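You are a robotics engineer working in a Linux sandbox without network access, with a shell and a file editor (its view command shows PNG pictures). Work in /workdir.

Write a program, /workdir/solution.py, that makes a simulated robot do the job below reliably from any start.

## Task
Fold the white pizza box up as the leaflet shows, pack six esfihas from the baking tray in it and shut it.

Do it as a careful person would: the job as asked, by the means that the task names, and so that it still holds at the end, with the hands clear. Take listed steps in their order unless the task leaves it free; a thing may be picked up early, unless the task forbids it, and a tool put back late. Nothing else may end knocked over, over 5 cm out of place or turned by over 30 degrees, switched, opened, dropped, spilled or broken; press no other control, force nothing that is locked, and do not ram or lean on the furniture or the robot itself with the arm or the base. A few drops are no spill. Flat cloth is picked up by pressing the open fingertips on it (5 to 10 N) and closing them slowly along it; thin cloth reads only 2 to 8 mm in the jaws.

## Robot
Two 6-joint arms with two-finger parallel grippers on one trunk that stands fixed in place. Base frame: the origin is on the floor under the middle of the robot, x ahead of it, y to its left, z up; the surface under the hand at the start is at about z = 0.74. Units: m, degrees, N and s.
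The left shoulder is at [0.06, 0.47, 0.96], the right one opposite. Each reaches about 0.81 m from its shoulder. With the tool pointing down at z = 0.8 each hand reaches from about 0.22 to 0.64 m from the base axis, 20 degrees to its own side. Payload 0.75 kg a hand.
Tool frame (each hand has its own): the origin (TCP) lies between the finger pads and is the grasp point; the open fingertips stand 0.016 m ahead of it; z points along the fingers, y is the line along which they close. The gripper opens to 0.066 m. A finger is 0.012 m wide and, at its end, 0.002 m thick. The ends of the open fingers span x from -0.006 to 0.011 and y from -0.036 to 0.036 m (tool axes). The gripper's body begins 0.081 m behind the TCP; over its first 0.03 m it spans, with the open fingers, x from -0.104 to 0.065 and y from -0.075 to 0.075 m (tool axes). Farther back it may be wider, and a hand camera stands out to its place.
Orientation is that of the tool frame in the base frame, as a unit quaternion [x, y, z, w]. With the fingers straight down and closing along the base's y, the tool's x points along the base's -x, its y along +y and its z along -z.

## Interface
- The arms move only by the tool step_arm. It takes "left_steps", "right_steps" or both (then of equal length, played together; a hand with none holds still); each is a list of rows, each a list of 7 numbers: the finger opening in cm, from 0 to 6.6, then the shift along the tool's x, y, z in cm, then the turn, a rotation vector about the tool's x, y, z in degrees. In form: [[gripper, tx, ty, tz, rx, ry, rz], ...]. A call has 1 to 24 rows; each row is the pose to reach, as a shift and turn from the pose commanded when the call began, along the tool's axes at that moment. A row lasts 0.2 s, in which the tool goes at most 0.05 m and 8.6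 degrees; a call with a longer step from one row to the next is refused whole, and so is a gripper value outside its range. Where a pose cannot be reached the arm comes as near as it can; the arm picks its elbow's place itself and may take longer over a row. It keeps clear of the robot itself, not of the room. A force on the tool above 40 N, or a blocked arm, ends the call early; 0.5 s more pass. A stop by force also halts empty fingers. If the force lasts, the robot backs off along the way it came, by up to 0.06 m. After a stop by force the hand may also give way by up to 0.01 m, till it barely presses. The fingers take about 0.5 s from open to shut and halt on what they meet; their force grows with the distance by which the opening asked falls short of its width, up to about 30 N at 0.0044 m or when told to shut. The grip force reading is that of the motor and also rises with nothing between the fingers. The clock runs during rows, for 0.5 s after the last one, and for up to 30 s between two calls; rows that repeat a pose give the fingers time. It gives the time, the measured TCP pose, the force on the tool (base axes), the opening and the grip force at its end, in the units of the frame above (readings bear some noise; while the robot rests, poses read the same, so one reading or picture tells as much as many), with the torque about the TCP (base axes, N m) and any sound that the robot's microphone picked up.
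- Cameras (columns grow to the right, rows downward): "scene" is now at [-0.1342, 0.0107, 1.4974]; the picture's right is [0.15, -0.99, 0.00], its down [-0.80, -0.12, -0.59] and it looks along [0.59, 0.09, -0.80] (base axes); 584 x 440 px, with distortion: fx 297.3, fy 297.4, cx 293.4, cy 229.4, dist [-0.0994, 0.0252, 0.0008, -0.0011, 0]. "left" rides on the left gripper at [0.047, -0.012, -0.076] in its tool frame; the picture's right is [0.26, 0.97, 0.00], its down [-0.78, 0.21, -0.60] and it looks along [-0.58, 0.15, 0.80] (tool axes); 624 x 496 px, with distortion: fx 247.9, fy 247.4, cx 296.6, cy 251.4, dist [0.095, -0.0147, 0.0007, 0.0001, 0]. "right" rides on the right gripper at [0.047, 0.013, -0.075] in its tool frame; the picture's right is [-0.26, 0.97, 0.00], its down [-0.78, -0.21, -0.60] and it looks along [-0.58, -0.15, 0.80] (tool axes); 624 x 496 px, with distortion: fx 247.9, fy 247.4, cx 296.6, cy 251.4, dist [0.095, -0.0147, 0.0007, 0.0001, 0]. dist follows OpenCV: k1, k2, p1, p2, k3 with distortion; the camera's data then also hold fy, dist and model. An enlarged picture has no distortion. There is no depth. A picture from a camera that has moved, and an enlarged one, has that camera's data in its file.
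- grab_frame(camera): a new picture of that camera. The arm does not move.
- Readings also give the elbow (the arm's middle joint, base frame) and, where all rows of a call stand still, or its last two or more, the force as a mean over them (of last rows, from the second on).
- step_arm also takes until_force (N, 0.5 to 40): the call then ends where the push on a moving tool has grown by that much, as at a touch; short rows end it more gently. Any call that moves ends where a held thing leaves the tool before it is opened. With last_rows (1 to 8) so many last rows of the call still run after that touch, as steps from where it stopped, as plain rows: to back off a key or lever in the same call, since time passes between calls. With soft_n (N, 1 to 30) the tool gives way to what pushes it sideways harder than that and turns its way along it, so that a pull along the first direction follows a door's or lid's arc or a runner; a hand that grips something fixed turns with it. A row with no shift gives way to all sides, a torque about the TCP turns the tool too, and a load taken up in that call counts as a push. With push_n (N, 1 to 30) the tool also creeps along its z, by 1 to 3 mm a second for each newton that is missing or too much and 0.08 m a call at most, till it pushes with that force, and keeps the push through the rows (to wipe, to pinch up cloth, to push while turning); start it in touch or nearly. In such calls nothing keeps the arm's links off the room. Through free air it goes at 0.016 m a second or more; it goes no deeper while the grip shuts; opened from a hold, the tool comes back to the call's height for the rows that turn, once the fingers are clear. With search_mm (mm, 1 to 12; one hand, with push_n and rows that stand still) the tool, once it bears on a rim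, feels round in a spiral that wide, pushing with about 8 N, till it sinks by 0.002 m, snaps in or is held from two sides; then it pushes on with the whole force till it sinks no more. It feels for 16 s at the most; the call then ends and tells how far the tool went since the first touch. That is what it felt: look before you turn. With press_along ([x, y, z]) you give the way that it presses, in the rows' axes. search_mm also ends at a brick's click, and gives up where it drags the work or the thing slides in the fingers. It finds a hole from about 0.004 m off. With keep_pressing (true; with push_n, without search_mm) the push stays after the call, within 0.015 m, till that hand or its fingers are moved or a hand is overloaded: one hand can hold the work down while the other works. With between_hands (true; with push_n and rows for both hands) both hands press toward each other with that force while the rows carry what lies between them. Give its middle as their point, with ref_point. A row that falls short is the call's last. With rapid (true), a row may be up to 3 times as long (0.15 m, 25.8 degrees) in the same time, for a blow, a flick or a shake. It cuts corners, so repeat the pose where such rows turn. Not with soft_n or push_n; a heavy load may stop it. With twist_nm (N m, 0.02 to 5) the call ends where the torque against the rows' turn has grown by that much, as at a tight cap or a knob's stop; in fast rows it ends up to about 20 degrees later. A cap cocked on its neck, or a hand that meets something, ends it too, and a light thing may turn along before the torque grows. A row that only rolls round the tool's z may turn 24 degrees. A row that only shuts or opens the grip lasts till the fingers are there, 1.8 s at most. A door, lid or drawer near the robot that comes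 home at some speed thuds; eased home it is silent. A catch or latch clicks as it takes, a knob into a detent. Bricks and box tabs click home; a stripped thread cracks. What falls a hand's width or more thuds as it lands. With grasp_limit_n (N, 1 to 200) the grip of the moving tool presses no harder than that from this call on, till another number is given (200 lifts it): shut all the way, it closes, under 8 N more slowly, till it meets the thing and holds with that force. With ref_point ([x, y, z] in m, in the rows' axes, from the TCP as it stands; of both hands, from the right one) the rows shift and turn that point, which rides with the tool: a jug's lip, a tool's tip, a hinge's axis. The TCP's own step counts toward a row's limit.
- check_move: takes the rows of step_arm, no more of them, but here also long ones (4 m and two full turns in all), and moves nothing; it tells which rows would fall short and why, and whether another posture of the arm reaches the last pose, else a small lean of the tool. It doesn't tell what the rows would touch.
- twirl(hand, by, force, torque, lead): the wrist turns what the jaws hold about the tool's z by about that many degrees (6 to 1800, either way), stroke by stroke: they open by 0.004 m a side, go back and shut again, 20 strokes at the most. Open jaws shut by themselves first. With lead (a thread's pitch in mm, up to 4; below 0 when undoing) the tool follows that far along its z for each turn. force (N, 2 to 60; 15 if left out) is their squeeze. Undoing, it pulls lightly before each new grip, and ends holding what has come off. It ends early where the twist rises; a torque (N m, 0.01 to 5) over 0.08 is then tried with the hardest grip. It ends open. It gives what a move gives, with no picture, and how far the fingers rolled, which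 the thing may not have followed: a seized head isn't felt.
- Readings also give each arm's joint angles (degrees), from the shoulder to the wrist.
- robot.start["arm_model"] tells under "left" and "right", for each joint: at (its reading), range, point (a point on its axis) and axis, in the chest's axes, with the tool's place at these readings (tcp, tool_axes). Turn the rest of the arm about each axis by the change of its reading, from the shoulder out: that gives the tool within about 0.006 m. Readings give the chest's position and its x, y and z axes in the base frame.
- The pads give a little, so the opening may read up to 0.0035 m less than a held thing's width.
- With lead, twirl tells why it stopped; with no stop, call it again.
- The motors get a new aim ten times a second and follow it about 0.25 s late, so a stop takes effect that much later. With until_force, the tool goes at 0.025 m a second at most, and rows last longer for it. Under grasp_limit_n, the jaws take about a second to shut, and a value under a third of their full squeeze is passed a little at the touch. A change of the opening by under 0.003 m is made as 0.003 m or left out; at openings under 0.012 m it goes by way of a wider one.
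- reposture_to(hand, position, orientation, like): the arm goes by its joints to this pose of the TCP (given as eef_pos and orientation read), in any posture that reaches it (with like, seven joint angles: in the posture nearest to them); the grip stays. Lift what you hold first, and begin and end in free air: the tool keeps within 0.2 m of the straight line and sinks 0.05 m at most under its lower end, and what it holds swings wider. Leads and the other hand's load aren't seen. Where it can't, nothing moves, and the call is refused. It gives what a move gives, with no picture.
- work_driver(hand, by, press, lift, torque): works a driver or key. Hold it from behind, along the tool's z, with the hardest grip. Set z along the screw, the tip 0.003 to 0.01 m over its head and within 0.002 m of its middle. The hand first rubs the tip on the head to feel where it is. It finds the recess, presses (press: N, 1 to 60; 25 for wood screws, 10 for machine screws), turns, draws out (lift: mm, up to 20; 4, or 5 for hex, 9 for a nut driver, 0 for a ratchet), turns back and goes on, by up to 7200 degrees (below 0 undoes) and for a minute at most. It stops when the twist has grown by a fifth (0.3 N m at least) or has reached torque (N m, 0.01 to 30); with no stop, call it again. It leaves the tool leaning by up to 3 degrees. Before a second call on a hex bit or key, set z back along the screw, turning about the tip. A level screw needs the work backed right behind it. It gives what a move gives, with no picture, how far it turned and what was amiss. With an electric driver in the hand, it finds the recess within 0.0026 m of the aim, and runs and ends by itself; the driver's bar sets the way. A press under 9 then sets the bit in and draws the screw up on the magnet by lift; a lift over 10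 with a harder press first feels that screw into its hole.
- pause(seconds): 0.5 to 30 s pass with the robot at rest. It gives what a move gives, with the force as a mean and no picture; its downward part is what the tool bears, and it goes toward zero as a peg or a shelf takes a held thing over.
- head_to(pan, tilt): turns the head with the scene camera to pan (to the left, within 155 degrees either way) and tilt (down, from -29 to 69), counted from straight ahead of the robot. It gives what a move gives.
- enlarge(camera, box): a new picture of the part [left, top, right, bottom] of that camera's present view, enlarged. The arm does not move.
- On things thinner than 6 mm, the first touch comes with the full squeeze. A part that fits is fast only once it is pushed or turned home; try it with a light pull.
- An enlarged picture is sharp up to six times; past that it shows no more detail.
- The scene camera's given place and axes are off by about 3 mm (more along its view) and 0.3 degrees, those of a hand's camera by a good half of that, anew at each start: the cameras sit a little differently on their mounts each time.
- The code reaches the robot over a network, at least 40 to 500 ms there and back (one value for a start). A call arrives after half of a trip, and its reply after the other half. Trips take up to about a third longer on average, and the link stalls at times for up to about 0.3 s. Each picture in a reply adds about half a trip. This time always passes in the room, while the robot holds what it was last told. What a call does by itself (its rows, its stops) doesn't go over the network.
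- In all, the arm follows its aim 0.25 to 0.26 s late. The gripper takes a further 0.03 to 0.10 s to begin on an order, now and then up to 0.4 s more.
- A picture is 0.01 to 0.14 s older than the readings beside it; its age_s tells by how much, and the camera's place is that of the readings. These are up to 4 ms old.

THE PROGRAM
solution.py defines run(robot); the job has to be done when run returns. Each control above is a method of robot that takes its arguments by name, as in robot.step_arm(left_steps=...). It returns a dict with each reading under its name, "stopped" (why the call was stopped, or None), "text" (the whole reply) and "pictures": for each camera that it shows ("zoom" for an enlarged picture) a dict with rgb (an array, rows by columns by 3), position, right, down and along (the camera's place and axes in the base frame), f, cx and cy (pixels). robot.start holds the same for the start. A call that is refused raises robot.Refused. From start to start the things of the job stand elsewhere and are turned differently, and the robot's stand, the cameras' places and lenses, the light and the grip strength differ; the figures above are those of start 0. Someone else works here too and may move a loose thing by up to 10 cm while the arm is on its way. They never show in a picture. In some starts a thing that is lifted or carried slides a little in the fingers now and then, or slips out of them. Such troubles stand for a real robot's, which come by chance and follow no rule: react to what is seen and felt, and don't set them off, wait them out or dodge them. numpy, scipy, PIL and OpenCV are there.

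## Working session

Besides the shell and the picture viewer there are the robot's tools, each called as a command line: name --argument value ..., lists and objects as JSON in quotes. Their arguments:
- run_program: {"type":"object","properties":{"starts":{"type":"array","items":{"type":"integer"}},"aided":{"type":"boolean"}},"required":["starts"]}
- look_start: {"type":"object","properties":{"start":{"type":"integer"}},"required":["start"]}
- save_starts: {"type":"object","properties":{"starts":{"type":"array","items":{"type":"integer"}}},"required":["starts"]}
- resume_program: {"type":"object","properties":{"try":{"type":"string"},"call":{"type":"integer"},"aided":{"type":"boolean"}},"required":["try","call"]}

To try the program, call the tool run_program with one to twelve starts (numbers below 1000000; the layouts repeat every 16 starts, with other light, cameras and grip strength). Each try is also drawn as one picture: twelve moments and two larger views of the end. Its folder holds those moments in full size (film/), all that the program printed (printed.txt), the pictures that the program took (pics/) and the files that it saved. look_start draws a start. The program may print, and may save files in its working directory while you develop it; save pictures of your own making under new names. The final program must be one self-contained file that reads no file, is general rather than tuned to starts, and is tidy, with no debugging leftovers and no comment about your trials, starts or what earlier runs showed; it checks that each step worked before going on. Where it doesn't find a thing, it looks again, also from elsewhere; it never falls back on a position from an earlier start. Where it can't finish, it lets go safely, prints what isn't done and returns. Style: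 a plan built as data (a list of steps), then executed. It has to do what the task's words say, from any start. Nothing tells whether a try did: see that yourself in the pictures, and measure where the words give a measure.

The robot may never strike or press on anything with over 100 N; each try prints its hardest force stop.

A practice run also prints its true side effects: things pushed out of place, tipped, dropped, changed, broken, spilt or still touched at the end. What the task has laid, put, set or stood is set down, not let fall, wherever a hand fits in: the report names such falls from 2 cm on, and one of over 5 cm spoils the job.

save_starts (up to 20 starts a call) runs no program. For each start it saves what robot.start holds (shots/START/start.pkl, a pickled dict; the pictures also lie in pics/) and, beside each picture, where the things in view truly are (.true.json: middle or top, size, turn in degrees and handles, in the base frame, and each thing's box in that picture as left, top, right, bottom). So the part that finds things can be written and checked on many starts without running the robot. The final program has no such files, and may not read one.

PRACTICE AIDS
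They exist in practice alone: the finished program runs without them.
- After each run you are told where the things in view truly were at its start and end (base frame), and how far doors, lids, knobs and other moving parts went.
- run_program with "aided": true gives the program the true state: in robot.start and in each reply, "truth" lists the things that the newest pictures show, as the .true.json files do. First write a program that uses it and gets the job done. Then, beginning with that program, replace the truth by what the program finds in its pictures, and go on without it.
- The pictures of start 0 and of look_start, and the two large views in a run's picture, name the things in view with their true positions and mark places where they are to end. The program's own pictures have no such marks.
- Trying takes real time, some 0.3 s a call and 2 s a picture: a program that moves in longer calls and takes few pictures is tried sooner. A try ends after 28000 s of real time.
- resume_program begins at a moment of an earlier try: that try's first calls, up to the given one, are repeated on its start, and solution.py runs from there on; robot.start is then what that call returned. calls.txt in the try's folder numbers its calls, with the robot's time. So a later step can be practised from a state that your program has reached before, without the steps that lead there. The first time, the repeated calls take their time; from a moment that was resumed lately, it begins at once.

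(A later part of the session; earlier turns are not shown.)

run_program --starts '[0,3,7,10,2,4,8,14]' --aided true

```text
start 0: the program ran to its end; ended at 1427 s after 742 calls; force stops 0; side effects: none; picture: runs/105_start0/film.png
truly, at the start (base frame, m): white pizza box middle [0.394, 0.101, 0.741], turned 17.0 degrees; esfiha middle [0.389, -0.18, 0.753], turned -81.0 degrees; white pizza box inside top [0.394, 0.102, 0.743], turned 17.0 degrees; esfiha middle [0.47, -0.167, 0.753], turned 19.0 degrees; esfiha middle [0.401, -0.261, 0.753], turned -31.0 degrees; esfiha middle [0.563, -0.236, 0.753], turned 169.0 degrees; esfiha middle [0.551, -0.155, 0.753], turned 119.0 degrees; esfiha middle [0.482, -0.248, 0.753], turned 69.0 degrees; white pizza box left side middle [0.276, 0.065, 0.741], turned to 0.0 degrees (shut 90.0, open 0.0); white pizza box front wall middle [0.431, -0.022, 0.741], turned to -0.0 degrees (shut 90.0, open 0.0); white pizza box left front ear middle [0.314, -0.059, 0.741], turned to 0.0 degrees (shut 90.0, open 0.0); baking tray middle [0.476, -0.208, 0.744], turned -81.0 degrees; white pizza box wall top middle [0.438, -0.046, 0.741], turned to 0.0 degrees (shut 90.0, open 0.0); white pizza box inner wall middle [0.445, -0.069, 0.741], turned to 0.0 degrees (shut 90.0, open 0.0); white pizza box back wall middle [0.357, 0.224, 0.741], turned to -0.0 degrees (shut 90.0, open 0.0); white pizza box right side middle [0.512, 0.136, 0.741], turned to 0.0 degrees (shut 90.0, open 0.0)
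truly, at the end (base frame, m): white pizza box middle [0.325, 0.519, 0.741], turned -5.0 degrees; white pizza box inside top [0.325, 0.521, 0.743], turned -5.0 degrees; white pizza box wall top middle [0.317, 0.416, 0.784], turned to 90.8 degrees (shut 90.0, open 0.0); white pizza box right side middle [0.427, 0.511, 0.763], turned to 89.1 degrees (shut 90.0, open 0.0); white pizza box right back ear middle [0.411, 0.618, 0.763], turned to 84.9 degrees (shut 90.0, open 0.0); white pizza box inner wall middle [0.317, 0.42, 0.763], turned to 88.3 degrees (shut 90.0, open 0.0); white pizza box left side middle [0.225, 0.527, 0.763], turned to 91.7 degrees (shut 90.0, open 0.0); white pizza box left back ear middle [0.257, 0.631, 0.762], turned to 82.7 degrees (shut 90.0, open 0.0); white pizza box front wall middle [0.317, 0.413, 0.763], turned to 89.3 degrees (shut 90.0, open 0.0); white pizza box back wall middle [0.335, 0.647, 0.744], turned to 7.4 degrees (shut 90.0, open 0.0); white pizza box right lid wing middle [0.449, 0.762, 0.771], turned to 63.3 degrees (shut 90.0, open 0.0); white pizza box lid middle [0.345, 0.769, 0.756], turned to -2.6 degrees (shut 90.0, open 0.0)
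truly, parts that move: white pizza box left side turns from 90 (shut) to 0 (open) degrees: 0 at the start, -0.1 to 143.3 on the way, 91.7 at the end; white pizza box front wall turns from 90 (shut) to 0 (open) degrees: -0 at the start, -0.1 to 94.9 on the way, 89.3 at the end; white pizza box left front ear turns from 90 (shut) to 0 (open) degrees: 0 at the start, -13.3 to 145 on the way, 89.6 at the end; white pizza box wall top turns from 90 (shut) to 0 (open) degrees: 0 at the start, 0 to 97.7 on the way, 90.8 at the end; white pizza box inner wall turns from 90 (shut) to 0 (open) degrees: 0 at the start, 0 to 109.8 on the way, 88.3 at the end; white pizza box back wall turns from 90 (shut) to 0 (open) degrees: -0 at the start, -0.2 to 43.5 on the way, 7.4 at the end; white pizza box right side turns from 90 (shut) to 0 (open) degrees: 0 at the start, -0.1 to 140.4 on the way, 89.1 at the end; white pizza box left back ear turns from 90 (shut) to 0 (open) degrees: 0 at the start, -14.2 to 154.8 on the way, 82.7 at the end
done calls 737 real 1258 ns=92 fw=89 nfe=90 wt=91 iw=88 bw=7 fs=89 nbe=83 fW=63 fbe=85 ffe=90

start 3: the program ran to its end; ended at 1816 s after 963 calls; force stops 0; side effects: none; picture: runs/105_start3/film.png
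truly, at the start (base frame, m): white pizza box middle [0.367, 0.194, 0.741], turned 2.0 degrees; esfiha middle [0.345, -0.242, 0.753], turned -33.0 degrees; white pizza box inside top [0.367, 0.195, 0.743], turned 2.0 degrees; esfiha middle [0.335, -0.16, 0.753], turned -83.0 degrees; esfiha middle [0.426, -0.232, 0.753], turned 67.0 degrees; esfiha middle [0.498, -0.141, 0.753], turned 117.0 degrees; esfiha middle [0.508, -0.222, 0.753], turned 167.0 degrees; esfiha middle [0.416, -0.151, 0.753], turned 17.0 degrees; white pizza box front wall middle [0.371, 0.065, 0.741], turned to -0.0 degrees (shut 90.0, open 0.0); white pizza box wall top middle [0.372, 0.041, 0.741], turned to 0.0 degrees (shut 90.0, open 0.0); baking tray middle [0.421, -0.191, 0.744], turned -83.0 degrees; white pizza box inner wall middle [0.373, 0.016, 0.741], turned to 0.0 degrees (shut 90.0, open 0.0); white pizza box left front ear middle [0.248, 0.059, 0.741], turned to 0.0 degrees (shut 90.0, open 0.0); white pizza box right front ear middle [0.494, 0.067, 0.741], turned to 0.0 degrees (shut 90.0, open 0.0); white pizza box left side middle [0.244, 0.189, 0.741], turned to 0.0 degrees (shut 90.0, open 0.0); white pizza box right side middle [0.49, 0.198, 0.741], turned to 0.0 degrees (shut 90.0, open 0.0)
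truly, at the end (base frame, m): white pizza box middle [0.339, 0.061, 0.741], turned -5.0 degrees; esfiha middle [0.371, 0.119, 0.752], turned 141.0 degrees; white pizza box inside top [0.339, 0.062, 0.743], turned -5.0 degrees; esfiha middle [0.297, 0.125, 0.752], turned 43.0 degrees; esfiha middle [0.378, 0.056, 0.752], turned -72.0 degrees; esfiha middle [0.302, 0.065, 0.752], turned -157.0 degrees; esfiha middle [0.362, 0.0, 0.752], turned 90.0 degrees; esfiha middle [0.286, 0.009, 0.752], turned -8.0 degrees
truly, parts that move: white pizza box front wall turns from 90 (shut) to 0 (open) degrees: -0 at the start, -0.8 to 98.8 on the way, 89.3 at the end; white pizza box wall top turns from 90 (shut) to 0 (open) degrees: 0 at the start, -0.1 to 98 on the way, 91.4 at the end; white pizza box inner wall turns from 90 (shut) to 0 (open) degrees: 0 at the start, 0 to 110.1 on the way, 87.7 at the end; white pizza box left front ear turns from 90 (shut) to 0 (open) degrees: 0 at the start, -24.4 to 146.7 on the way, 89.5 at the end; white pizza box right front ear turns from 90 (shut) to 0 (open) degrees: 0 at the start, -15 to 144.3 on the way, 89.5 at the end; white pizza box left side turns from 90 (shut) to 0 (open) degrees: 0 at the start, -0.1 to 147.5 on the way, 89.4 at the end; white pizza box right side turns from 90 (shut) to 0 (open) degrees: 0 at the start, -0.1 to 143.6 on the way, 89.2 at the end; white pizza box lid flap turns from 90 (shut) to 0 (open) degrees: 0 at the start, 0 to 104.8 on the way, 85 at the end
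done calls 960 real 1604 fw=89 wt=91 iw=88 nfe=90 ffe=90 ns=89 fs=89 f=85 l=95 fW=93 nW=96 bw=87 fbe=85 nbe=83

start 7: the program ran to its end; ended at 1715 s after 1013 calls; force stops 1, the hardest at 40 N; side effects: none; picture: runs/105_start7/film.png
truly, at the start (base frame, m): white pizza box middle [0.38, 0.38, 0.741], turned -2.0 degrees; esfiha middle [0.404, -0.109, 0.753], turned 115.0 degrees; white pizza box inside top [0.38, 0.382, 0.743], turned -2.0 degrees; esfiha middle [0.452, -0.042, 0.753], turned -145.0 degrees; esfiha middle [0.29, -0.128, 0.753], turned -35.0 degrees; esfiha middle [0.385, 0.005, 0.753], turned 165.0 degrees; esfiha middle [0.337, -0.062, 0.753], turned 65.0 degrees; esfiha middle [0.357, -0.176, 0.753], turned 15.0 degrees; white pizza box right side middle [0.503, 0.375, 0.741], turned to 0.0 degrees (shut 90.0, open 0.0); white pizza box front wall middle [0.374, 0.252, 0.741], turned to -0.0 degrees (shut 90.0, open 0.0); baking tray middle [0.371, -0.085, 0.744], turned -35.0 degrees; white pizza box right front ear middle [0.497, 0.245, 0.741], turned to 0.0 degrees (shut 90.0, open 0.0); white pizza box wall top middle [0.373, 0.227, 0.741], turned to 0.0 degrees (shut 90.0, open 0.0); white pizza box inner wall middle [0.372, 0.203, 0.741], turned to 0.0 degrees (shut 90.0, open 0.0); white pizza box back wall middle [0.385, 0.508, 0.741], turned to -0.0 degrees (shut 90.0, open 0.0); white pizza box left side middle [0.256, 0.385, 0.741], turned to 0.0 degrees (shut 90.0, open 0.0)
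truly, at the end (base frame, m): white pizza box middle [0.333, 0.197, 0.741], turned -1.0 degrees; esfiha middle [0.363, 0.261, 0.752], turned 140.0 degrees; white pizza box inside top [0.333, 0.199, 0.743], turned -1.0 degrees; esfiha middle [0.288, 0.268, 0.752], turned -172.0 degrees; esfiha middle [0.374, 0.201, 0.752], turned 48.0 degrees; esfiha middle [0.298, 0.207, 0.752], turned -46.0 degrees; esfiha middle [0.363, 0.142, 0.752], turned 140.0 degrees; esfiha middle [0.289, 0.144, 0.752], turned 41.0 degrees; white pizza box back wall middle [0.335, 0.304, 0.763], turned to 87.5 degrees (shut 90.0, open 0.0); white pizza box right back ear middle [0.412, 0.299, 0.763], turned to 89.3 degrees (shut 90.0, open 0.0); white pizza box left back ear middle [0.257, 0.302, 0.763], turned to 89.3 degrees (shut 90.0, open 0.0)
truly, parts that move: white pizza box right side turns from 90 (shut) to 0 (open) degrees: 0 at the start, -0.1 to 146.4 on the way, 89.4 at the end; white pizza box front wall turns from 90 (shut) to 0 (open) degrees: -0 at the start, -0.5 to 95.1 on the way, 89.3 at the end; white pizza box right front ear turns from 90 (shut) to 0 (open) degrees: 0 at the start, -22.2 to 139.5 on the way, 89.5 at the end; white pizza box wall top turns from 90 (shut) to 0 (open) degrees: 0 at the start, -0.2 to 97.9 on the way, 91.5 at the end; white pizza box inner wall turns from 90 (shut) to 0 (open) degrees: 0 at the start, 0 to 109.4 on the way, 87.5 at the end; white pizza box back wall turns from 90 (shut) to 0 (open) degrees: -0 at the start, -0.7 to 90.6 on the way, 87.5 at the end; white pizza box left side turns from 90 (shut) to 0 (open) degrees: 0 at the start, -0.1 to 142.1 on the way, 89.4 at the end; white pizza box right back ear turns from 90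 (shut) to 0 (open) degrees: 0 at the start, -21.7 to 153.5 on the way, 89.3 at the end
done calls 1010 real 1570 fs=89 fw=89 ffe=90 wt=92 iw=88 bw=88 ns=89 fbe=89 l=94 nbe=89 nW=94 fW=92 f=85 nfe=90

start 10: the program ran to its end; ended at 325 s after 205 calls; force stops 0; side effects: none; picture: runs/105_start10/film.png
truly, at the start (base frame, m): white pizza box middle [0.441, 0.245, 0.741], turned 13.0 degrees; esfiha middle [0.54, -0.136, 0.753], turned -135.0 degrees; white pizza box inside top [0.441, 0.246, 0.743], turned 13.0 degrees; esfiha middle [0.431, -0.175, 0.753], turned 75.0 degrees; esfiha middle [0.47, -0.284, 0.753], turned 25.0 degrees; esfiha middle [0.396, -0.249, 0.753], turned -25.0 degrees; esfiha middle [0.505, -0.21, 0.753], turned 125.0 degrees; esfiha middle [0.466, -0.101, 0.753], turned 175.0 degrees; white pizza box left front ear middle [0.352, 0.089, 0.741], turned to 0.0 degrees (shut 90.0, open 0.0); white pizza box left side middle [0.321, 0.216, 0.741], turned to 0.0 degrees (shut 90.0, open 0.0); baking tray middle [0.468, -0.192, 0.744], turned -25.0 degrees; white pizza box front wall middle [0.471, 0.12, 0.741], turned to -0.0 degrees (shut 90.0, open 0.0); white pizza box wall top middle [0.477, 0.096, 0.741], turned to 0.0 degrees (shut 90.0, open 0.0); white pizza box inner wall middle [0.482, 0.072, 0.741], turned to 0.0 degrees (shut 90.0, open 0.0); white pizza box left back ear middle [0.292, 0.34, 0.741], turned to 0.0 degrees (shut 90.0, open 0.0); white pizza box right front ear middle [0.591, 0.146, 0.741], turned to 0.0 degrees (shut 90.0, open 0.0)
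truly, at the end (base frame, m): white pizza box middle [0.411, 0.238, 0.742], turned 14.0 degrees; white pizza box inside top [0.411, 0.239, 0.743], turned 14.0 degrees; white pizza box lid flap middle [0.321, 0.596, 0.742], turned to 0.0 degrees (shut 90.0, open 0.0); white pizza box lid middle [0.35, 0.481, 0.741], turned to 0.0 degrees (shut 90.0, open 0.0); white pizza box right lid wing middle [0.46, 0.512, 0.742], turned to 0.1 degrees (shut 90.0, open 0.0); white pizza box left lid wing middle [0.239, 0.457, 0.742], turned to 0.1 degrees (shut 90.0, open 0.0); white pizza box right back ear middle [0.483, 0.387, 0.763], turned to 3.5 degrees (shut 90.0, open 0.0); white pizza box back wall middle [0.38, 0.362, 0.742], turned to -0.0 degrees (shut 90.0, open 0.0)
truly, parts that move: white pizza box left front ear turns from 90 (shut) to 0 (open) degrees: 0 at the start, 0 to 1.1 on the way, 0.9 at the end; white pizza box left side turns from 90 (shut) to 0 (open) degrees: 0 at the start, 0 to 0.5 on the way, 0.5 at the end; white pizza box front wall turns from 90 (shut) to 0 (open) degrees: -0 at the start, -0 to 0.6 on the way, 0.3 at the end; white pizza box wall top turns from 90 (shut) to 0 (open) degrees: 0 at the start, -0.1 to 0 on the way, -0 at the end; white pizza box inner wall turns from 90 (shut) to 0 (open) degrees: 0 at the start, 0 to 0 on the way, 0 at the end; white pizza box left back ear turns from 90 (shut) to 0 (open) degrees: 0 at the start, 0 to 5.9 on the way, 0.7 at the end; white pizza box right front ear turns from 90 (shut) to 0 (open) degrees: 0 at the start, -2.1 to 0 on the way, -1.3 at the end; white pizza box lid flap turns from 90 (shut) to 0 (open) degrees: 0 at the start, 0 to 0 on the way, 0 at the end
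done calls 203 real 276 fbe=4 fs=75

start 2: the program ran to its end; ended at 1842 s after 926 calls; force stops 0; side effects: none; picture: runs/105_start2/film.png
truly, at the start (base frame, m): white pizza box middle [0.306, 0.135, 0.741], turned -6.0 degrees; esfiha middle [0.418, -0.207, 0.753], turned -166.0 degrees; white pizza box inside top [0.306, 0.136, 0.743], turned -6.0 degrees; esfiha middle [0.33, -0.131, 0.753], turned -16.0 degrees; esfiha middle [0.5, -0.201, 0.753], turned 94.0 degrees; esfiha middle [0.336, -0.213, 0.753], turned -66.0 degrees; esfiha middle [0.494, -0.119, 0.753], turned 144.0 degrees; esfiha middle [0.412, -0.125, 0.753], turned -116.0 degrees; white pizza box front wall middle [0.291, 0.007, 0.741], turned to -0.0 degrees (shut 90.0, open 0.0); white pizza box right side middle [0.428, 0.121, 0.741], turned to 0.0 degrees (shut 90.0, open 0.0); white pizza box wall top middle [0.288, -0.017, 0.741], turned to 0.0 degrees (shut 90.0, open 0.0); white pizza box right front ear middle [0.413, -0.009, 0.741], turned to 0.0 degrees (shut 90.0, open 0.0); white pizza box inner wall middle [0.286, -0.042, 0.741], turned to 0.0 degrees (shut 90.0, open 0.0); white pizza box left side middle [0.183, 0.149, 0.741], turned to 0.0 degrees (shut 90.0, open 0.0); white pizza box back wall middle [0.32, 0.262, 0.741], turned to -0.0 degrees (shut 90.0, open 0.0); white pizza box right back ear middle [0.442, 0.248, 0.741], turned to 0.0 degrees (shut 90.0, open 0.0)
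truly, at the end (base frame, m): white pizza box middle [0.344, 0.083, 0.741], turned -15.0 degrees; esfiha middle [0.393, 0.14, 0.752], turned -44.0 degrees; white pizza box inside top [0.344, 0.084, 0.743], turned -15.0 degrees; esfiha middle [0.317, 0.157, 0.752], turned 162.0 degrees; esfiha middle [0.388, 0.075, 0.752], turned -100.0 degrees; esfiha middle [0.313, 0.088, 0.752], turned 129.0 degrees; esfiha middle [0.36, 0.019, 0.752], turned -144.0 degrees; esfiha middle [0.289, 0.041, 0.752], turned -40.0 degrees
truly, parts that move: white pizza box front wall turns from 90 (shut) to 0 (open) degrees: -0 at the start, -0.1 to 95.3 on the way, 89.3 at the end; white pizza box right side turns from 90 (shut) to 0 (open) degrees: 0 at the start, -0.1 to 142.6 on the way, 89.4 at the end; white pizza box wall top turns from 90 (shut) to 0 (open) degrees: 0 at the start, 0 to 98 on the way, 90.6 at the end; white pizza box right front ear turns from 90 (shut) to 0 (open) degrees: 0 at the start, -12.8 to 142.6 on the way, 89.5 at the end; white pizza box inner wall turns from 90 (shut) to 0 (open) degrees: 0 at the start, 0 to 109.5 on the way, 88.6 at the end; white pizza box left side turns from 90 (shut) to 0 (open) degrees: 0 at the start, -0.1 to 145.8 on the way, 91.5 at the end; white pizza box back wall turns from 90 (shut) to 0 (open) degrees: -0 at the start, -0.6 to 90.6 on the way, 87.2 at the end; white pizza box right back ear turns from 90 (shut) to 0 (open) degrees: 0 at the start, -14.1 to 153.7 on the way, 81.5 at the end
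done calls 923 real 1609 fw=89 fs=89 wt=91 ffe=90 iw=89 ns=92 bw=87 fbe=82 f=85 l=95 fW=93 nW=95 nbe=89 nfe=90

start 4: the program ran to its end; ended at 1571 s after 758 calls; force stops 9, the hardest at 45 N; side effects: none; picture: runs/105_start4/film.png
truly, at the start (base frame, m): white pizza box middle [0.323, 0.258, 0.741], turned 1.0 degrees; esfiha middle [0.312, -0.054, 0.753], turned -141.0 degrees; white pizza box inside top [0.323, 0.26, 0.743], turned 1.0 degrees; esfiha middle [0.281, -0.215, 0.753], turned 59.0 degrees; esfiha middle [0.361, -0.231, 0.753], turned 9.0 degrees; esfiha middle [0.393, -0.07, 0.753], turned 169.0 degrees; esfiha middle [0.377, -0.15, 0.753], turned -91.0 degrees; esfiha middle [0.297, -0.134, 0.753], turned -41.0 degrees; baking tray middle [0.337, -0.142, 0.744], turned 169.0 degrees; white pizza box front wall middle [0.325, 0.13, 0.741], turned to -0.0 degrees (shut 90.0, open 0.0); white pizza box wall top middle [0.325, 0.105, 0.741], turned to 0.0 degrees (shut 90.0, open 0.0); white pizza box inner wall middle [0.325, 0.08, 0.741], turned to 0.0 degrees (shut 90.0, open 0.0); white pizza box right front ear middle [0.448, 0.129, 0.741], turned to 0.0 degrees (shut 90.0, open 0.0); white pizza box left side middle [0.2, 0.256, 0.741], turned to 0.0 degrees (shut 90.0, open 0.0); white pizza box right side middle [0.446, 0.26, 0.741], turned to 0.0 degrees (shut 90.0, open 0.0); white pizza box back wall middle [0.321, 0.386, 0.741], turned to -0.0 degrees (shut 90.0, open 0.0)
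truly, at the end (base frame, m): white pizza box middle [0.413, 0.671, 0.742], turned -1.0 degrees; esfiha middle [0.312, -0.054, 0.753], turned -141.0 degrees; esfiha middle [0.281, -0.215, 0.753], turned 59.0 degrees; esfiha middle [0.361, -0.231, 0.753], turned 9.0 degrees; esfiha middle [0.393, -0.07, 0.753], turned 169.0 degrees; esfiha middle [0.377, -0.15, 0.753], turned -91.0 degrees; esfiha middle [0.297, -0.134, 0.753], turned -41.0 degrees; white pizza box inner wall middle [0.411, 0.548, 0.797], turned to 23.0 degrees (shut 90.0, open 0.0); white pizza box left front ear middle [0.334, 0.565, 0.765], turned to 81.9 degrees (shut 90.0, open 0.0); white pizza box front wall middle [0.411, 0.55, 0.757], turned to 46.5 degrees (shut 90.0, open 0.0); white pizza box right front ear middle [0.489, 0.562, 0.766], turned to 79.8 degrees (shut 90.0, open 0.0); white pizza box left side middle [0.31, 0.673, 0.763], turned to 84.9 degrees (shut 90.0, open 0.0); white pizza box right side middle [0.517, 0.669, 0.763], turned to 82.6 degrees (shut 90.0, open 0.0)
truly, parts that move: white pizza box front wall turns from 90 (shut) to 0 (open) degrees: -0 at the start, -0 to 93.9 on the way, 46.5 at the end; white pizza box wall top turns from 90 (shut) to 0 (open) degrees: 0 at the start, 0 to 94.7 on the way, 54.9 at the end; white pizza box inner wall turns from 90 (shut) to 0 (open) degrees: 0 at the start, 0 to 48.3 on the way, 23 at the end; white pizza box right front ear turns from 90 (shut) to 0 (open) degrees: 0 at the start, -16.1 to 142.1 on the way, 79.8 at the end; white pizza box left side turns from 90 (shut) to 0 (open) degrees: 0 at the start, -0.1 to 147.6 on the way, 84.9 at the end; white pizza box right side turns from 90 (shut) to 0 (open) degrees: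 0 at the start, -0.1 to 144.1 on the way, 82.6 at the end; white pizza box back wall turns from 90 (shut) to 0 (open) degrees: -0 at the start, -0.2 to 5.4 on the way, -0 at the end; white pizza box left back ear turns from 90 (shut) to 0 (open) degrees: 0 at the start, -25 to 156.3 on the way, 82 at the end
done calls 754 real 1426 fw=46 wt=55 iw=23 ffe=80 ns=85 fs=83 nbe=82 fbe=81 nfe=82

start 8: the program ran to its end; ended at 1248 s after 645 calls; force stops 0; side effects: none; picture: runs/105_start8/film.png
truly, at the start (base frame, m): white pizza box middle [0.404, 0.293, 0.741], turned 18.0 degrees; esfiha middle [0.492, -0.043, 0.753], turned 133.0 degrees; white pizza box inside top [0.403, 0.294, 0.743], turned 18.0 degrees; esfiha middle [0.524, -0.119, 0.753], turned -177.0 degrees; esfiha middle [0.448, -0.151, 0.753], turned 83.0 degrees; esfiha middle [0.341, -0.107, 0.753], turned -67.0 degrees; esfiha middle [0.417, -0.075, 0.753], turned 33.0 degrees; esfiha middle [0.373, -0.182, 0.753], turned -17.0 degrees; white pizza box left front ear middle [0.328, 0.13, 0.741], turned to 0.0 degrees (shut 90.0, open 0.0); white pizza box front wall middle [0.444, 0.171, 0.741], turned to -0.0 degrees (shut 90.0, open 0.0); white pizza box left side middle [0.287, 0.254, 0.741], turned to 0.0 degrees (shut 90.0, open 0.0); white pizza box wall top middle [0.452, 0.147, 0.741], turned to 0.0 degrees (shut 90.0, open 0.0); white pizza box inner wall middle [0.46, 0.124, 0.741], turned to 0.0 degrees (shut 90.0, open 0.0); white pizza box right front ear middle [0.562, 0.208, 0.741], turned to 0.0 degrees (shut 90.0, open 0.0); white pizza box right side middle [0.521, 0.332, 0.741], turned to 0.0 degrees (shut 90.0, open 0.0); white pizza box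 left back ear middle [0.247, 0.375, 0.741], turned to 0.0 degrees (shut 90.0, open 0.0)
truly, at the end (base frame, m): white pizza box middle [0.292, 0.422, 0.741], turned 1.0 degrees; esfiha middle [0.492, -0.044, 0.753], turned 133.0 degrees; white pizza box inside top [0.292, 0.424, 0.743], turned 1.0 degrees; esfiha middle [0.524, -0.119, 0.753], turned -177.0 degrees; esfiha middle [0.448, -0.151, 0.753], turned 83.0 degrees; esfiha middle [0.341, -0.107, 0.753], turned -67.0 degrees; esfiha middle [0.417, -0.075, 0.753], turned 33.0 degrees; esfiha middle [0.373, -0.182, 0.753], turned -17.0 degrees; white pizza box right back ear middle [0.368, 0.528, 0.763], turned to 85.4 degrees (shut 90.0, open 0.0); white pizza box right side middle [0.394, 0.423, 0.763], turned to 89.2 degrees (shut 90.0, open 0.0); white pizza box back wall middle [0.291, 0.55, 0.745], turned to 8.7 degrees (shut 90.0, open 0.0); white pizza box wall top middle [0.293, 0.319, 0.784], turned to 91.4 degrees (shut 90.0, open 0.0); white pizza box left side middle [0.191, 0.421, 0.763], turned to 91.7 degrees (shut 90.0, open 0.0); white pizza box inner wall middle [0.293, 0.323, 0.763], turned to 87.7 degrees (shut 90.0, open 0.0); white pizza box front wall middle [0.293, 0.315, 0.763], turned to 89.3 degrees (shut 90.0, open 0.0); white pizza box left front ear middle [0.219, 0.318, 0.762], turned to 89.6 degrees (shut 90.0, open 0.0)
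truly, parts that move: white pizza box left front ear turns from 90 (shut) to 0 (open) degrees: 0 at the start, -16.7 to 147.1 on the way, 89.6 at the end; white pizza box front wall turns from 90 (shut) to 0 (open) degrees: -0 at the start, -0.1 to 97.3 on the way, 89.3 at the end; white pizza box left side turns from 90 (shut) to 0 (open) degrees: 0 at the start, -0.1 to 144.3 on the way, 91.7 at the end; white pizza box wall top turns from 90 (shut) to 0 (open) degrees: 0 at the start, 0 to 98 on the way, 91.4 at the end; white pizza box inner wall turns from 90 (shut) to 0 (open) degrees: 0 at the start, 0 to 109 on the way, 87.7 at the end; white pizza box right front ear turns from 90 (shut) to 0 (open) degrees: 0 at the start, -8.1 to 144.3 on the way, 89.5 at the end; white pizza box right side turns from 90 (shut) to 0 (open) degrees: 0 at the start, -0.1 to 140.2 on the way, 89.2 at the end; white pizza box left back ear turns from 90 (shut) to 0 (open) degrees: 0 at the start, -16.1 to 156.3 on the way, 83.6 at the end
done calls 642 real 1098 nfe=90 fw=89 ns=92 wt=91 iw=88 ffe=90 fs=89 nbe=84 fW=65 bw=9 fbe=85

start 14: the program ran to its end; ended at 450 s after 245 calls; force stops 0; side effects: none; picture: runs/105_start14/film.png
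truly, at the start (base frame, m): white pizza box middle [0.425, 0.347, 0.741], turned -17.0 degrees; esfiha middle [0.369, -0.063, 0.753], turned 24.0 degrees; white pizza box inside top [0.425, 0.348, 0.743], turned -17.0 degrees; esfiha middle [0.29, -0.083, 0.753], turned -76.0 degrees; esfiha middle [0.449, -0.043, 0.753], turned 124.0 degrees; esfiha middle [0.31, -0.163, 0.753], turned -26.0 degrees; esfiha middle [0.469, -0.123, 0.753], turned 174.0 degrees; esfiha middle [0.389, -0.143, 0.753], turned 74.0 degrees; baking tray middle [0.379, -0.103, 0.744], turned -76.0 degrees; white pizza box inner wall middle [0.374, 0.176, 0.741], turned to 0.0 degrees (shut 90.0, open 0.0); white pizza box wall top middle [0.381, 0.2, 0.741], turned to 0.0 degrees (shut 90.0, open 0.0); white pizza box front wall middle [0.388, 0.224, 0.741], turned to -0.0 degrees (shut 90.0, open 0.0); white pizza box left front ear middle [0.27, 0.257, 0.741], turned to 0.0 degrees (shut 90.0, open 0.0); white pizza box right front ear middle [0.505, 0.187, 0.741], turned to 0.0 degrees (shut 90.0, open 0.0); white pizza box left side middle [0.306, 0.382, 0.741], turned to 0.0 degrees (shut 90.0, open 0.0); white pizza box right side middle [0.543, 0.312, 0.741], turned to 0.0 degrees (shut 90.0, open 0.0)
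truly, at the end (base frame, m): white pizza box middle [0.383, 0.35, 0.742], turned 3.0 degrees; white pizza box inside top [0.383, 0.352, 0.743], turned 3.0 degrees; esfiha middle [0.29, -0.083, 0.753], turned -76.0 degrees; esfiha middle [0.449, -0.043, 0.753], turned 124.0 degrees; esfiha middle [0.469, -0.123, 0.753], turned 174.0 degrees; white pizza box lid middle [0.368, 0.601, 0.741], turned to 0.0 degrees (shut 90.0, open 0.0); white pizza box right back ear middle [0.483, 0.484, 0.762], turned to -1.0 degrees (shut 90.0, open 0.0); white pizza box back wall middle [0.375, 0.478, 0.742], turned to -0.0 degrees (shut 90.0, open 0.0); white pizza box right lid wing middle [0.481, 0.61, 0.742], turned to 0.0 degrees (shut 90.0, open 0.0); white pizza box right side middle [0.491, 0.356, 0.762], turned to 72.9 degrees (shut 90.0, open 0.0); white pizza box left side middle [0.26, 0.342, 0.742], turned to 0.1 degrees (shut 90.0, open 0.0)
truly, parts that move: white pizza box inner wall turns from 90 (shut) to 0 (open) degrees: 0 at the start, 0 to 0.7 on the way, 0.7 at the end; white pizza box wall top turns from 90 (shut) to 0 (open) degrees: 0 at the start, 0 to 1 on the way, 1 at the end; white pizza box front wall turns from 90 (shut) to 0 (open) degrees: -0 at the start, -0 to 1.7 on the way, 0.7 at the end; white pizza box left front ear turns from 90 (shut) to 0 (open) degrees: 0 at the start, 0 to 1.6 on the way, 1.1 at the end; white pizza box right front ear turns from 90 (shut) to 0 (open) degrees: 0 at the start, -3.3 to 38.5 on the way, 4.1 at the end; white pizza box left side turns from 90 (shut) to 0 (open) degrees: 0 at the start, -0.3 to 0.1 on the way, 0.1 at the end; white pizza box right side turns from 90 (shut) to 0 (open) degrees: 0 at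 the start, -0.1 to 137.9 on the way, 72.9 at the end; white pizza box left back ear turns from 90 (shut) to 0 (open) degrees: 0 at the start, 0 to 45.3 on the way, 22.9 at the end
done calls 243 real 368 ffe=4 fs=73 nbe=23
```

```bash
cd /workdir; for s in 10 14; do echo == $s; grep -v "^   " runs/105_start$s/log.txt | cut -c1-150 | tail -42; done
```

```text
== 10
 hover fs 102 135 +1 +1 59 pic 14 t 111 place 445 236 13 d 0.4 0.7 -0.7  
 LOOK 75 pic 16 t 138 place 441 237 13 d 0.1 1.4 -0.2 fs=15 
STEP pry_side far side call 75 real 116
 hover fs 102 35 +1 +1 78 pic 17 t 142 place 441 236 13 d 0.2 0.7 -0.2  
 LOOK 97 pic 19 t 174 place 424 232 13 d 0.5 -0.1 -0.2 fs=38 
STEP bite_side far side call 97 real 150
 hover fs 102 35 +1 +1 100 pic 20 t 180 place 425 233 13 d 1.1 0.1 -0.0  
 LOOK 116 pic 22 t 206 place 421 229 11 d -3.1 -5.8 -1.3 fs=54 BAD fbe 14/6 fs 54/70
STEP bite_side far side call 116 real 179
 confirm left False 119 pic 23 t 212 place 421 229 11 d -3.1 -5.8 -1.3  BAD fbe 14/6 fs 54/70
 LOOK 123 pic 24 t 216 place 415 230 12 d -8.8 -4.4 -0.9  BAD fbe 14/6 fs 54/70
again: the box has moved
 LOOK 125 pic 25 t 218 place 423 234 12 d -0.9 -0.4 -0.8  BAD fbe 14/6 fs 54/70
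STEP bite_side far side call 125 real 188
 confirm left False 128 pic 26 t 221 place 423 234 12 d -0.9 -0.4 -0.8  BAD fbe 14/6 fs 54/70
 LOOK 132 pic 27 t 224 place 418 231 12 d -6.4 -3.7 -0.9  BAD fbe 14/6 fs 54/70
again: the box has moved
 LOOK 134 pic 28 t 226 place 419 234 13 d -5.2 -0.7 0.4  BAD fbe 14/6 fs 57/70
STEP bite_side far side call 134 real 195
 hover fs 102 35 +1 +1 137 pic 29 t 229 place 420 234 13 d -4.3 -0.9 0.6  BAD fbe 14/6 fs 57/70
 LOOK 150 pic 31 t 252 place 415 226 12 d -5.0 -8.8 -0.3 fs=48 BAD fbe 14/4 fs 48/73
STEP bite_side far side call 150 real 221
 confirm left False 153 pic 32 t 258 place 415 226 12 d -5.0 -8.8 -0.3  BAD fbe 14/4 fs 48/73
 LOOK 157 pic 33 t 262 place 410 226 13 d -10.2 -8.4 -0.1  BAD fbe 14/4 fs 48/73
again: the box has moved
 LOOK 159 pic 34 t 264 place 419 235 13 d -1.1 0.3 0.1  BAD fbe 14/4 fs 48/73
STEP bite_side far side call 159 real 230
 confirm left False 162 pic 35 t 267 place 419 235 13 d -1.1 0.3 0.1  BAD fbe 14/4 fs 48/73
 LOOK 166 pic 36 t 271 place 408 227 14 d -12.2 -7.4 0.9  BAD fbe 14/4 fs 48/73
again: the box has moved
 LOOK 168 pic 37 t 273 place 411 235 15 d -8.6 0.2 2.4  BAD fbe 14/4 fs 48/73 nfe -3/1
STEP bite_side far side call 168 real 237
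 confirm left False 171 pic 38 t 276 place 411 235 15 d -8.6 0.2 2.4  BAD fbe 14/4 fs 48/73
 LOOK 175 pic 39 t 280 place 404 235 13 d -15.6 0.8 -0.1  BAD fbe 14/4 fs 48/73
again: the box has moved
 LOOK 177 pic 40 t 282 place 411 234 15 d -9.0 -0.1 2.4  BAD fbe 14/4 fs 48/73
STEP bite_side far side call 177 real 243
 confirm left False 180 pic 41 t 284 place 411 234 15 d -9.0 -0.1 2.4  BAD fbe 14/4 fs 48/73
 LOOK 184 pic 42 t 288 place 413 235 15 d -7.4 0.0 2.5  BAD fbe 14/4 fs 48/73
 hover fs 102 35 +1 +1 186 pic 42 t 291 place 413 235 15 d -7.4 0.0 2.5  BAD fbe 14/4 fs 48/73
 LOOK 202 pic 44 t 317 place 408 222 14 d -5.5 -10.9 -0.6 fs=48 BAD fbe 14/4 fs 48/75
not done: fold the sides up; fold the four ears in; fold the front wall up and roll it over the ears; raise the back wall and the lid; fold the wings 
== 14
 LOOK 170 pic 30 t 343 place 370 344 4 d -9.9 -3.9 -0.0 fs=39 BAD ffe 16/4 fs 39/73
STEP bite_side far side call 170 real 293
 confirm left False 173 pic 31 t 350 place 370 344 4 d -9.9 -3.9 -0.0  BAD ffe 16/4 fs 39/73
 LOOK 177 pic 32 t 355 place 365 341 4 d -14.3 -6.4 -0.2  BAD ffe 16/4 fs 39/73
again: the box has moved
 LOOK 179 pic 33 t 358 place 369 344 4 d -10.9 -3.9 0.0  BAD ffe 16/4 fs 39/73
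STEP bite_side far side call 179 real 304
 confirm left False 182 pic 34 t 362 place 369 344 4 d -10.9 -3.9 0.0  BAD ffe 16/4 fs 39/73
 LOOK 186 pic 35 t 368 place 365 342 4 d -14.2 -5.8 -0.2  BAD ffe 16/4 fs 39/73
again: the box has moved
 LOOK 188 pic 36 t 370 place 369 344 4 d -10.4 -3.7 0.0  BAD ffe 16/4 fs 39/73
STEP bite_side far side call 188 real 314
 confirm left False 191 pic 37 t 375 place 369 344 4 d -10.4 -3.7 0.0  BAD ffe 16/4 fs 39/73
 LOOK 195 pic 38 t 380 place 365 341 4 d -14.2 -6.4 -0.2  BAD ffe 16/4 fs 39/73
again: the box has moved
 LOOK 197 pic 39 t 382 place 369 344 4 d -10.6 -4.2 0.1  BAD ffe 16/4 fs 39/73
STEP bite_side far side call 197 real 323
 confirm left False 200 pic 40 t 387 place 369 344 4 d -10.6 -4.2 0.1  BAD ffe 16/4 fs 39/73
 LOOK 204 pic 41 t 392 place 365 342 3 d -14.5 -6.0 -0.2  BAD ffe 16/4 fs 39/73
again: the box has moved
 LOOK 206 pic 42 t 395 place 369 343 4 d -10.7 -4.3 0.0  BAD ffe 16/4 fs 39/73
STEP bite_side far side call 206 real 332
 confirm left False 209 pic 43 t 400 place 369 343 4 d -10.7 -4.3 0.0  BAD ffe 16/4 fs 39/73
 LOOK 213 pic 44 t 405 place 365 342 3 d -14.4 -5.3 -0.3  BAD ffe 16/4 fs 39/73
again: the box has moved
 LOOK 215 pic 45 t 407 place 369 344 4 d -10.8 -3.8 -0.0  BAD ffe 16/4 fs 39/73
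STEP bite_side far side call 215 real 341
 confirm left False 218 pic 46 t 412 place 369 344 4 d -10.8 -3.8 -0.0  BAD ffe 16/4 fs 39/73
 LOOK 222 pic 47 t 417 place 366 341 3 d -14.0 -6.5 -0.2  BAD ffe 16/4 fs 39/73
again: the box has moved
 LOOK 224 pic 48 t 420 place 369 344 4 d -10.4 -4.0 0.0  BAD ffe 16/4 fs 39/73
STEP bite_side far side call 224 real 349
 confirm left False 227 pic 49 t 424 place 369 344 4 d -10.4 -4.0 0.0  BAD ffe 16/4 fs 39/73
 LOOK 231 pic 50 t 429 place 365 342 3 d -14.2 -6.1 -0.3  BAD ffe 16/4 fs 39/73
again: the box has moved
 LOOK 233 pic 51 t 432 place 369 344 4 d -10.6 -4.0 0.0  BAD ffe 16/4 fs 39/73
STEP bite_side far side call 233 real 358
 confirm left False 236 pic 52 t 436 place 369 344 4 d -10.6 -4.0 0.0  BAD ffe 16/4 fs 39/73
 LOOK 240 pic 53 t 441 place 365 342 3 d -14.6 -5.6 -0.3  BAD ffe 16/4 fs 39/73
again: the box has moved
 LOOK 242 pic 54 t 444 place 369 344 4 d -10.3 -3.8 0.0  BAD ffe 16/4 fs 39/73
not done: fold the sides up; fold the four ears in; fold the front wall up and roll it over the ears; raise the back wall and the lid; fold the wings 
```

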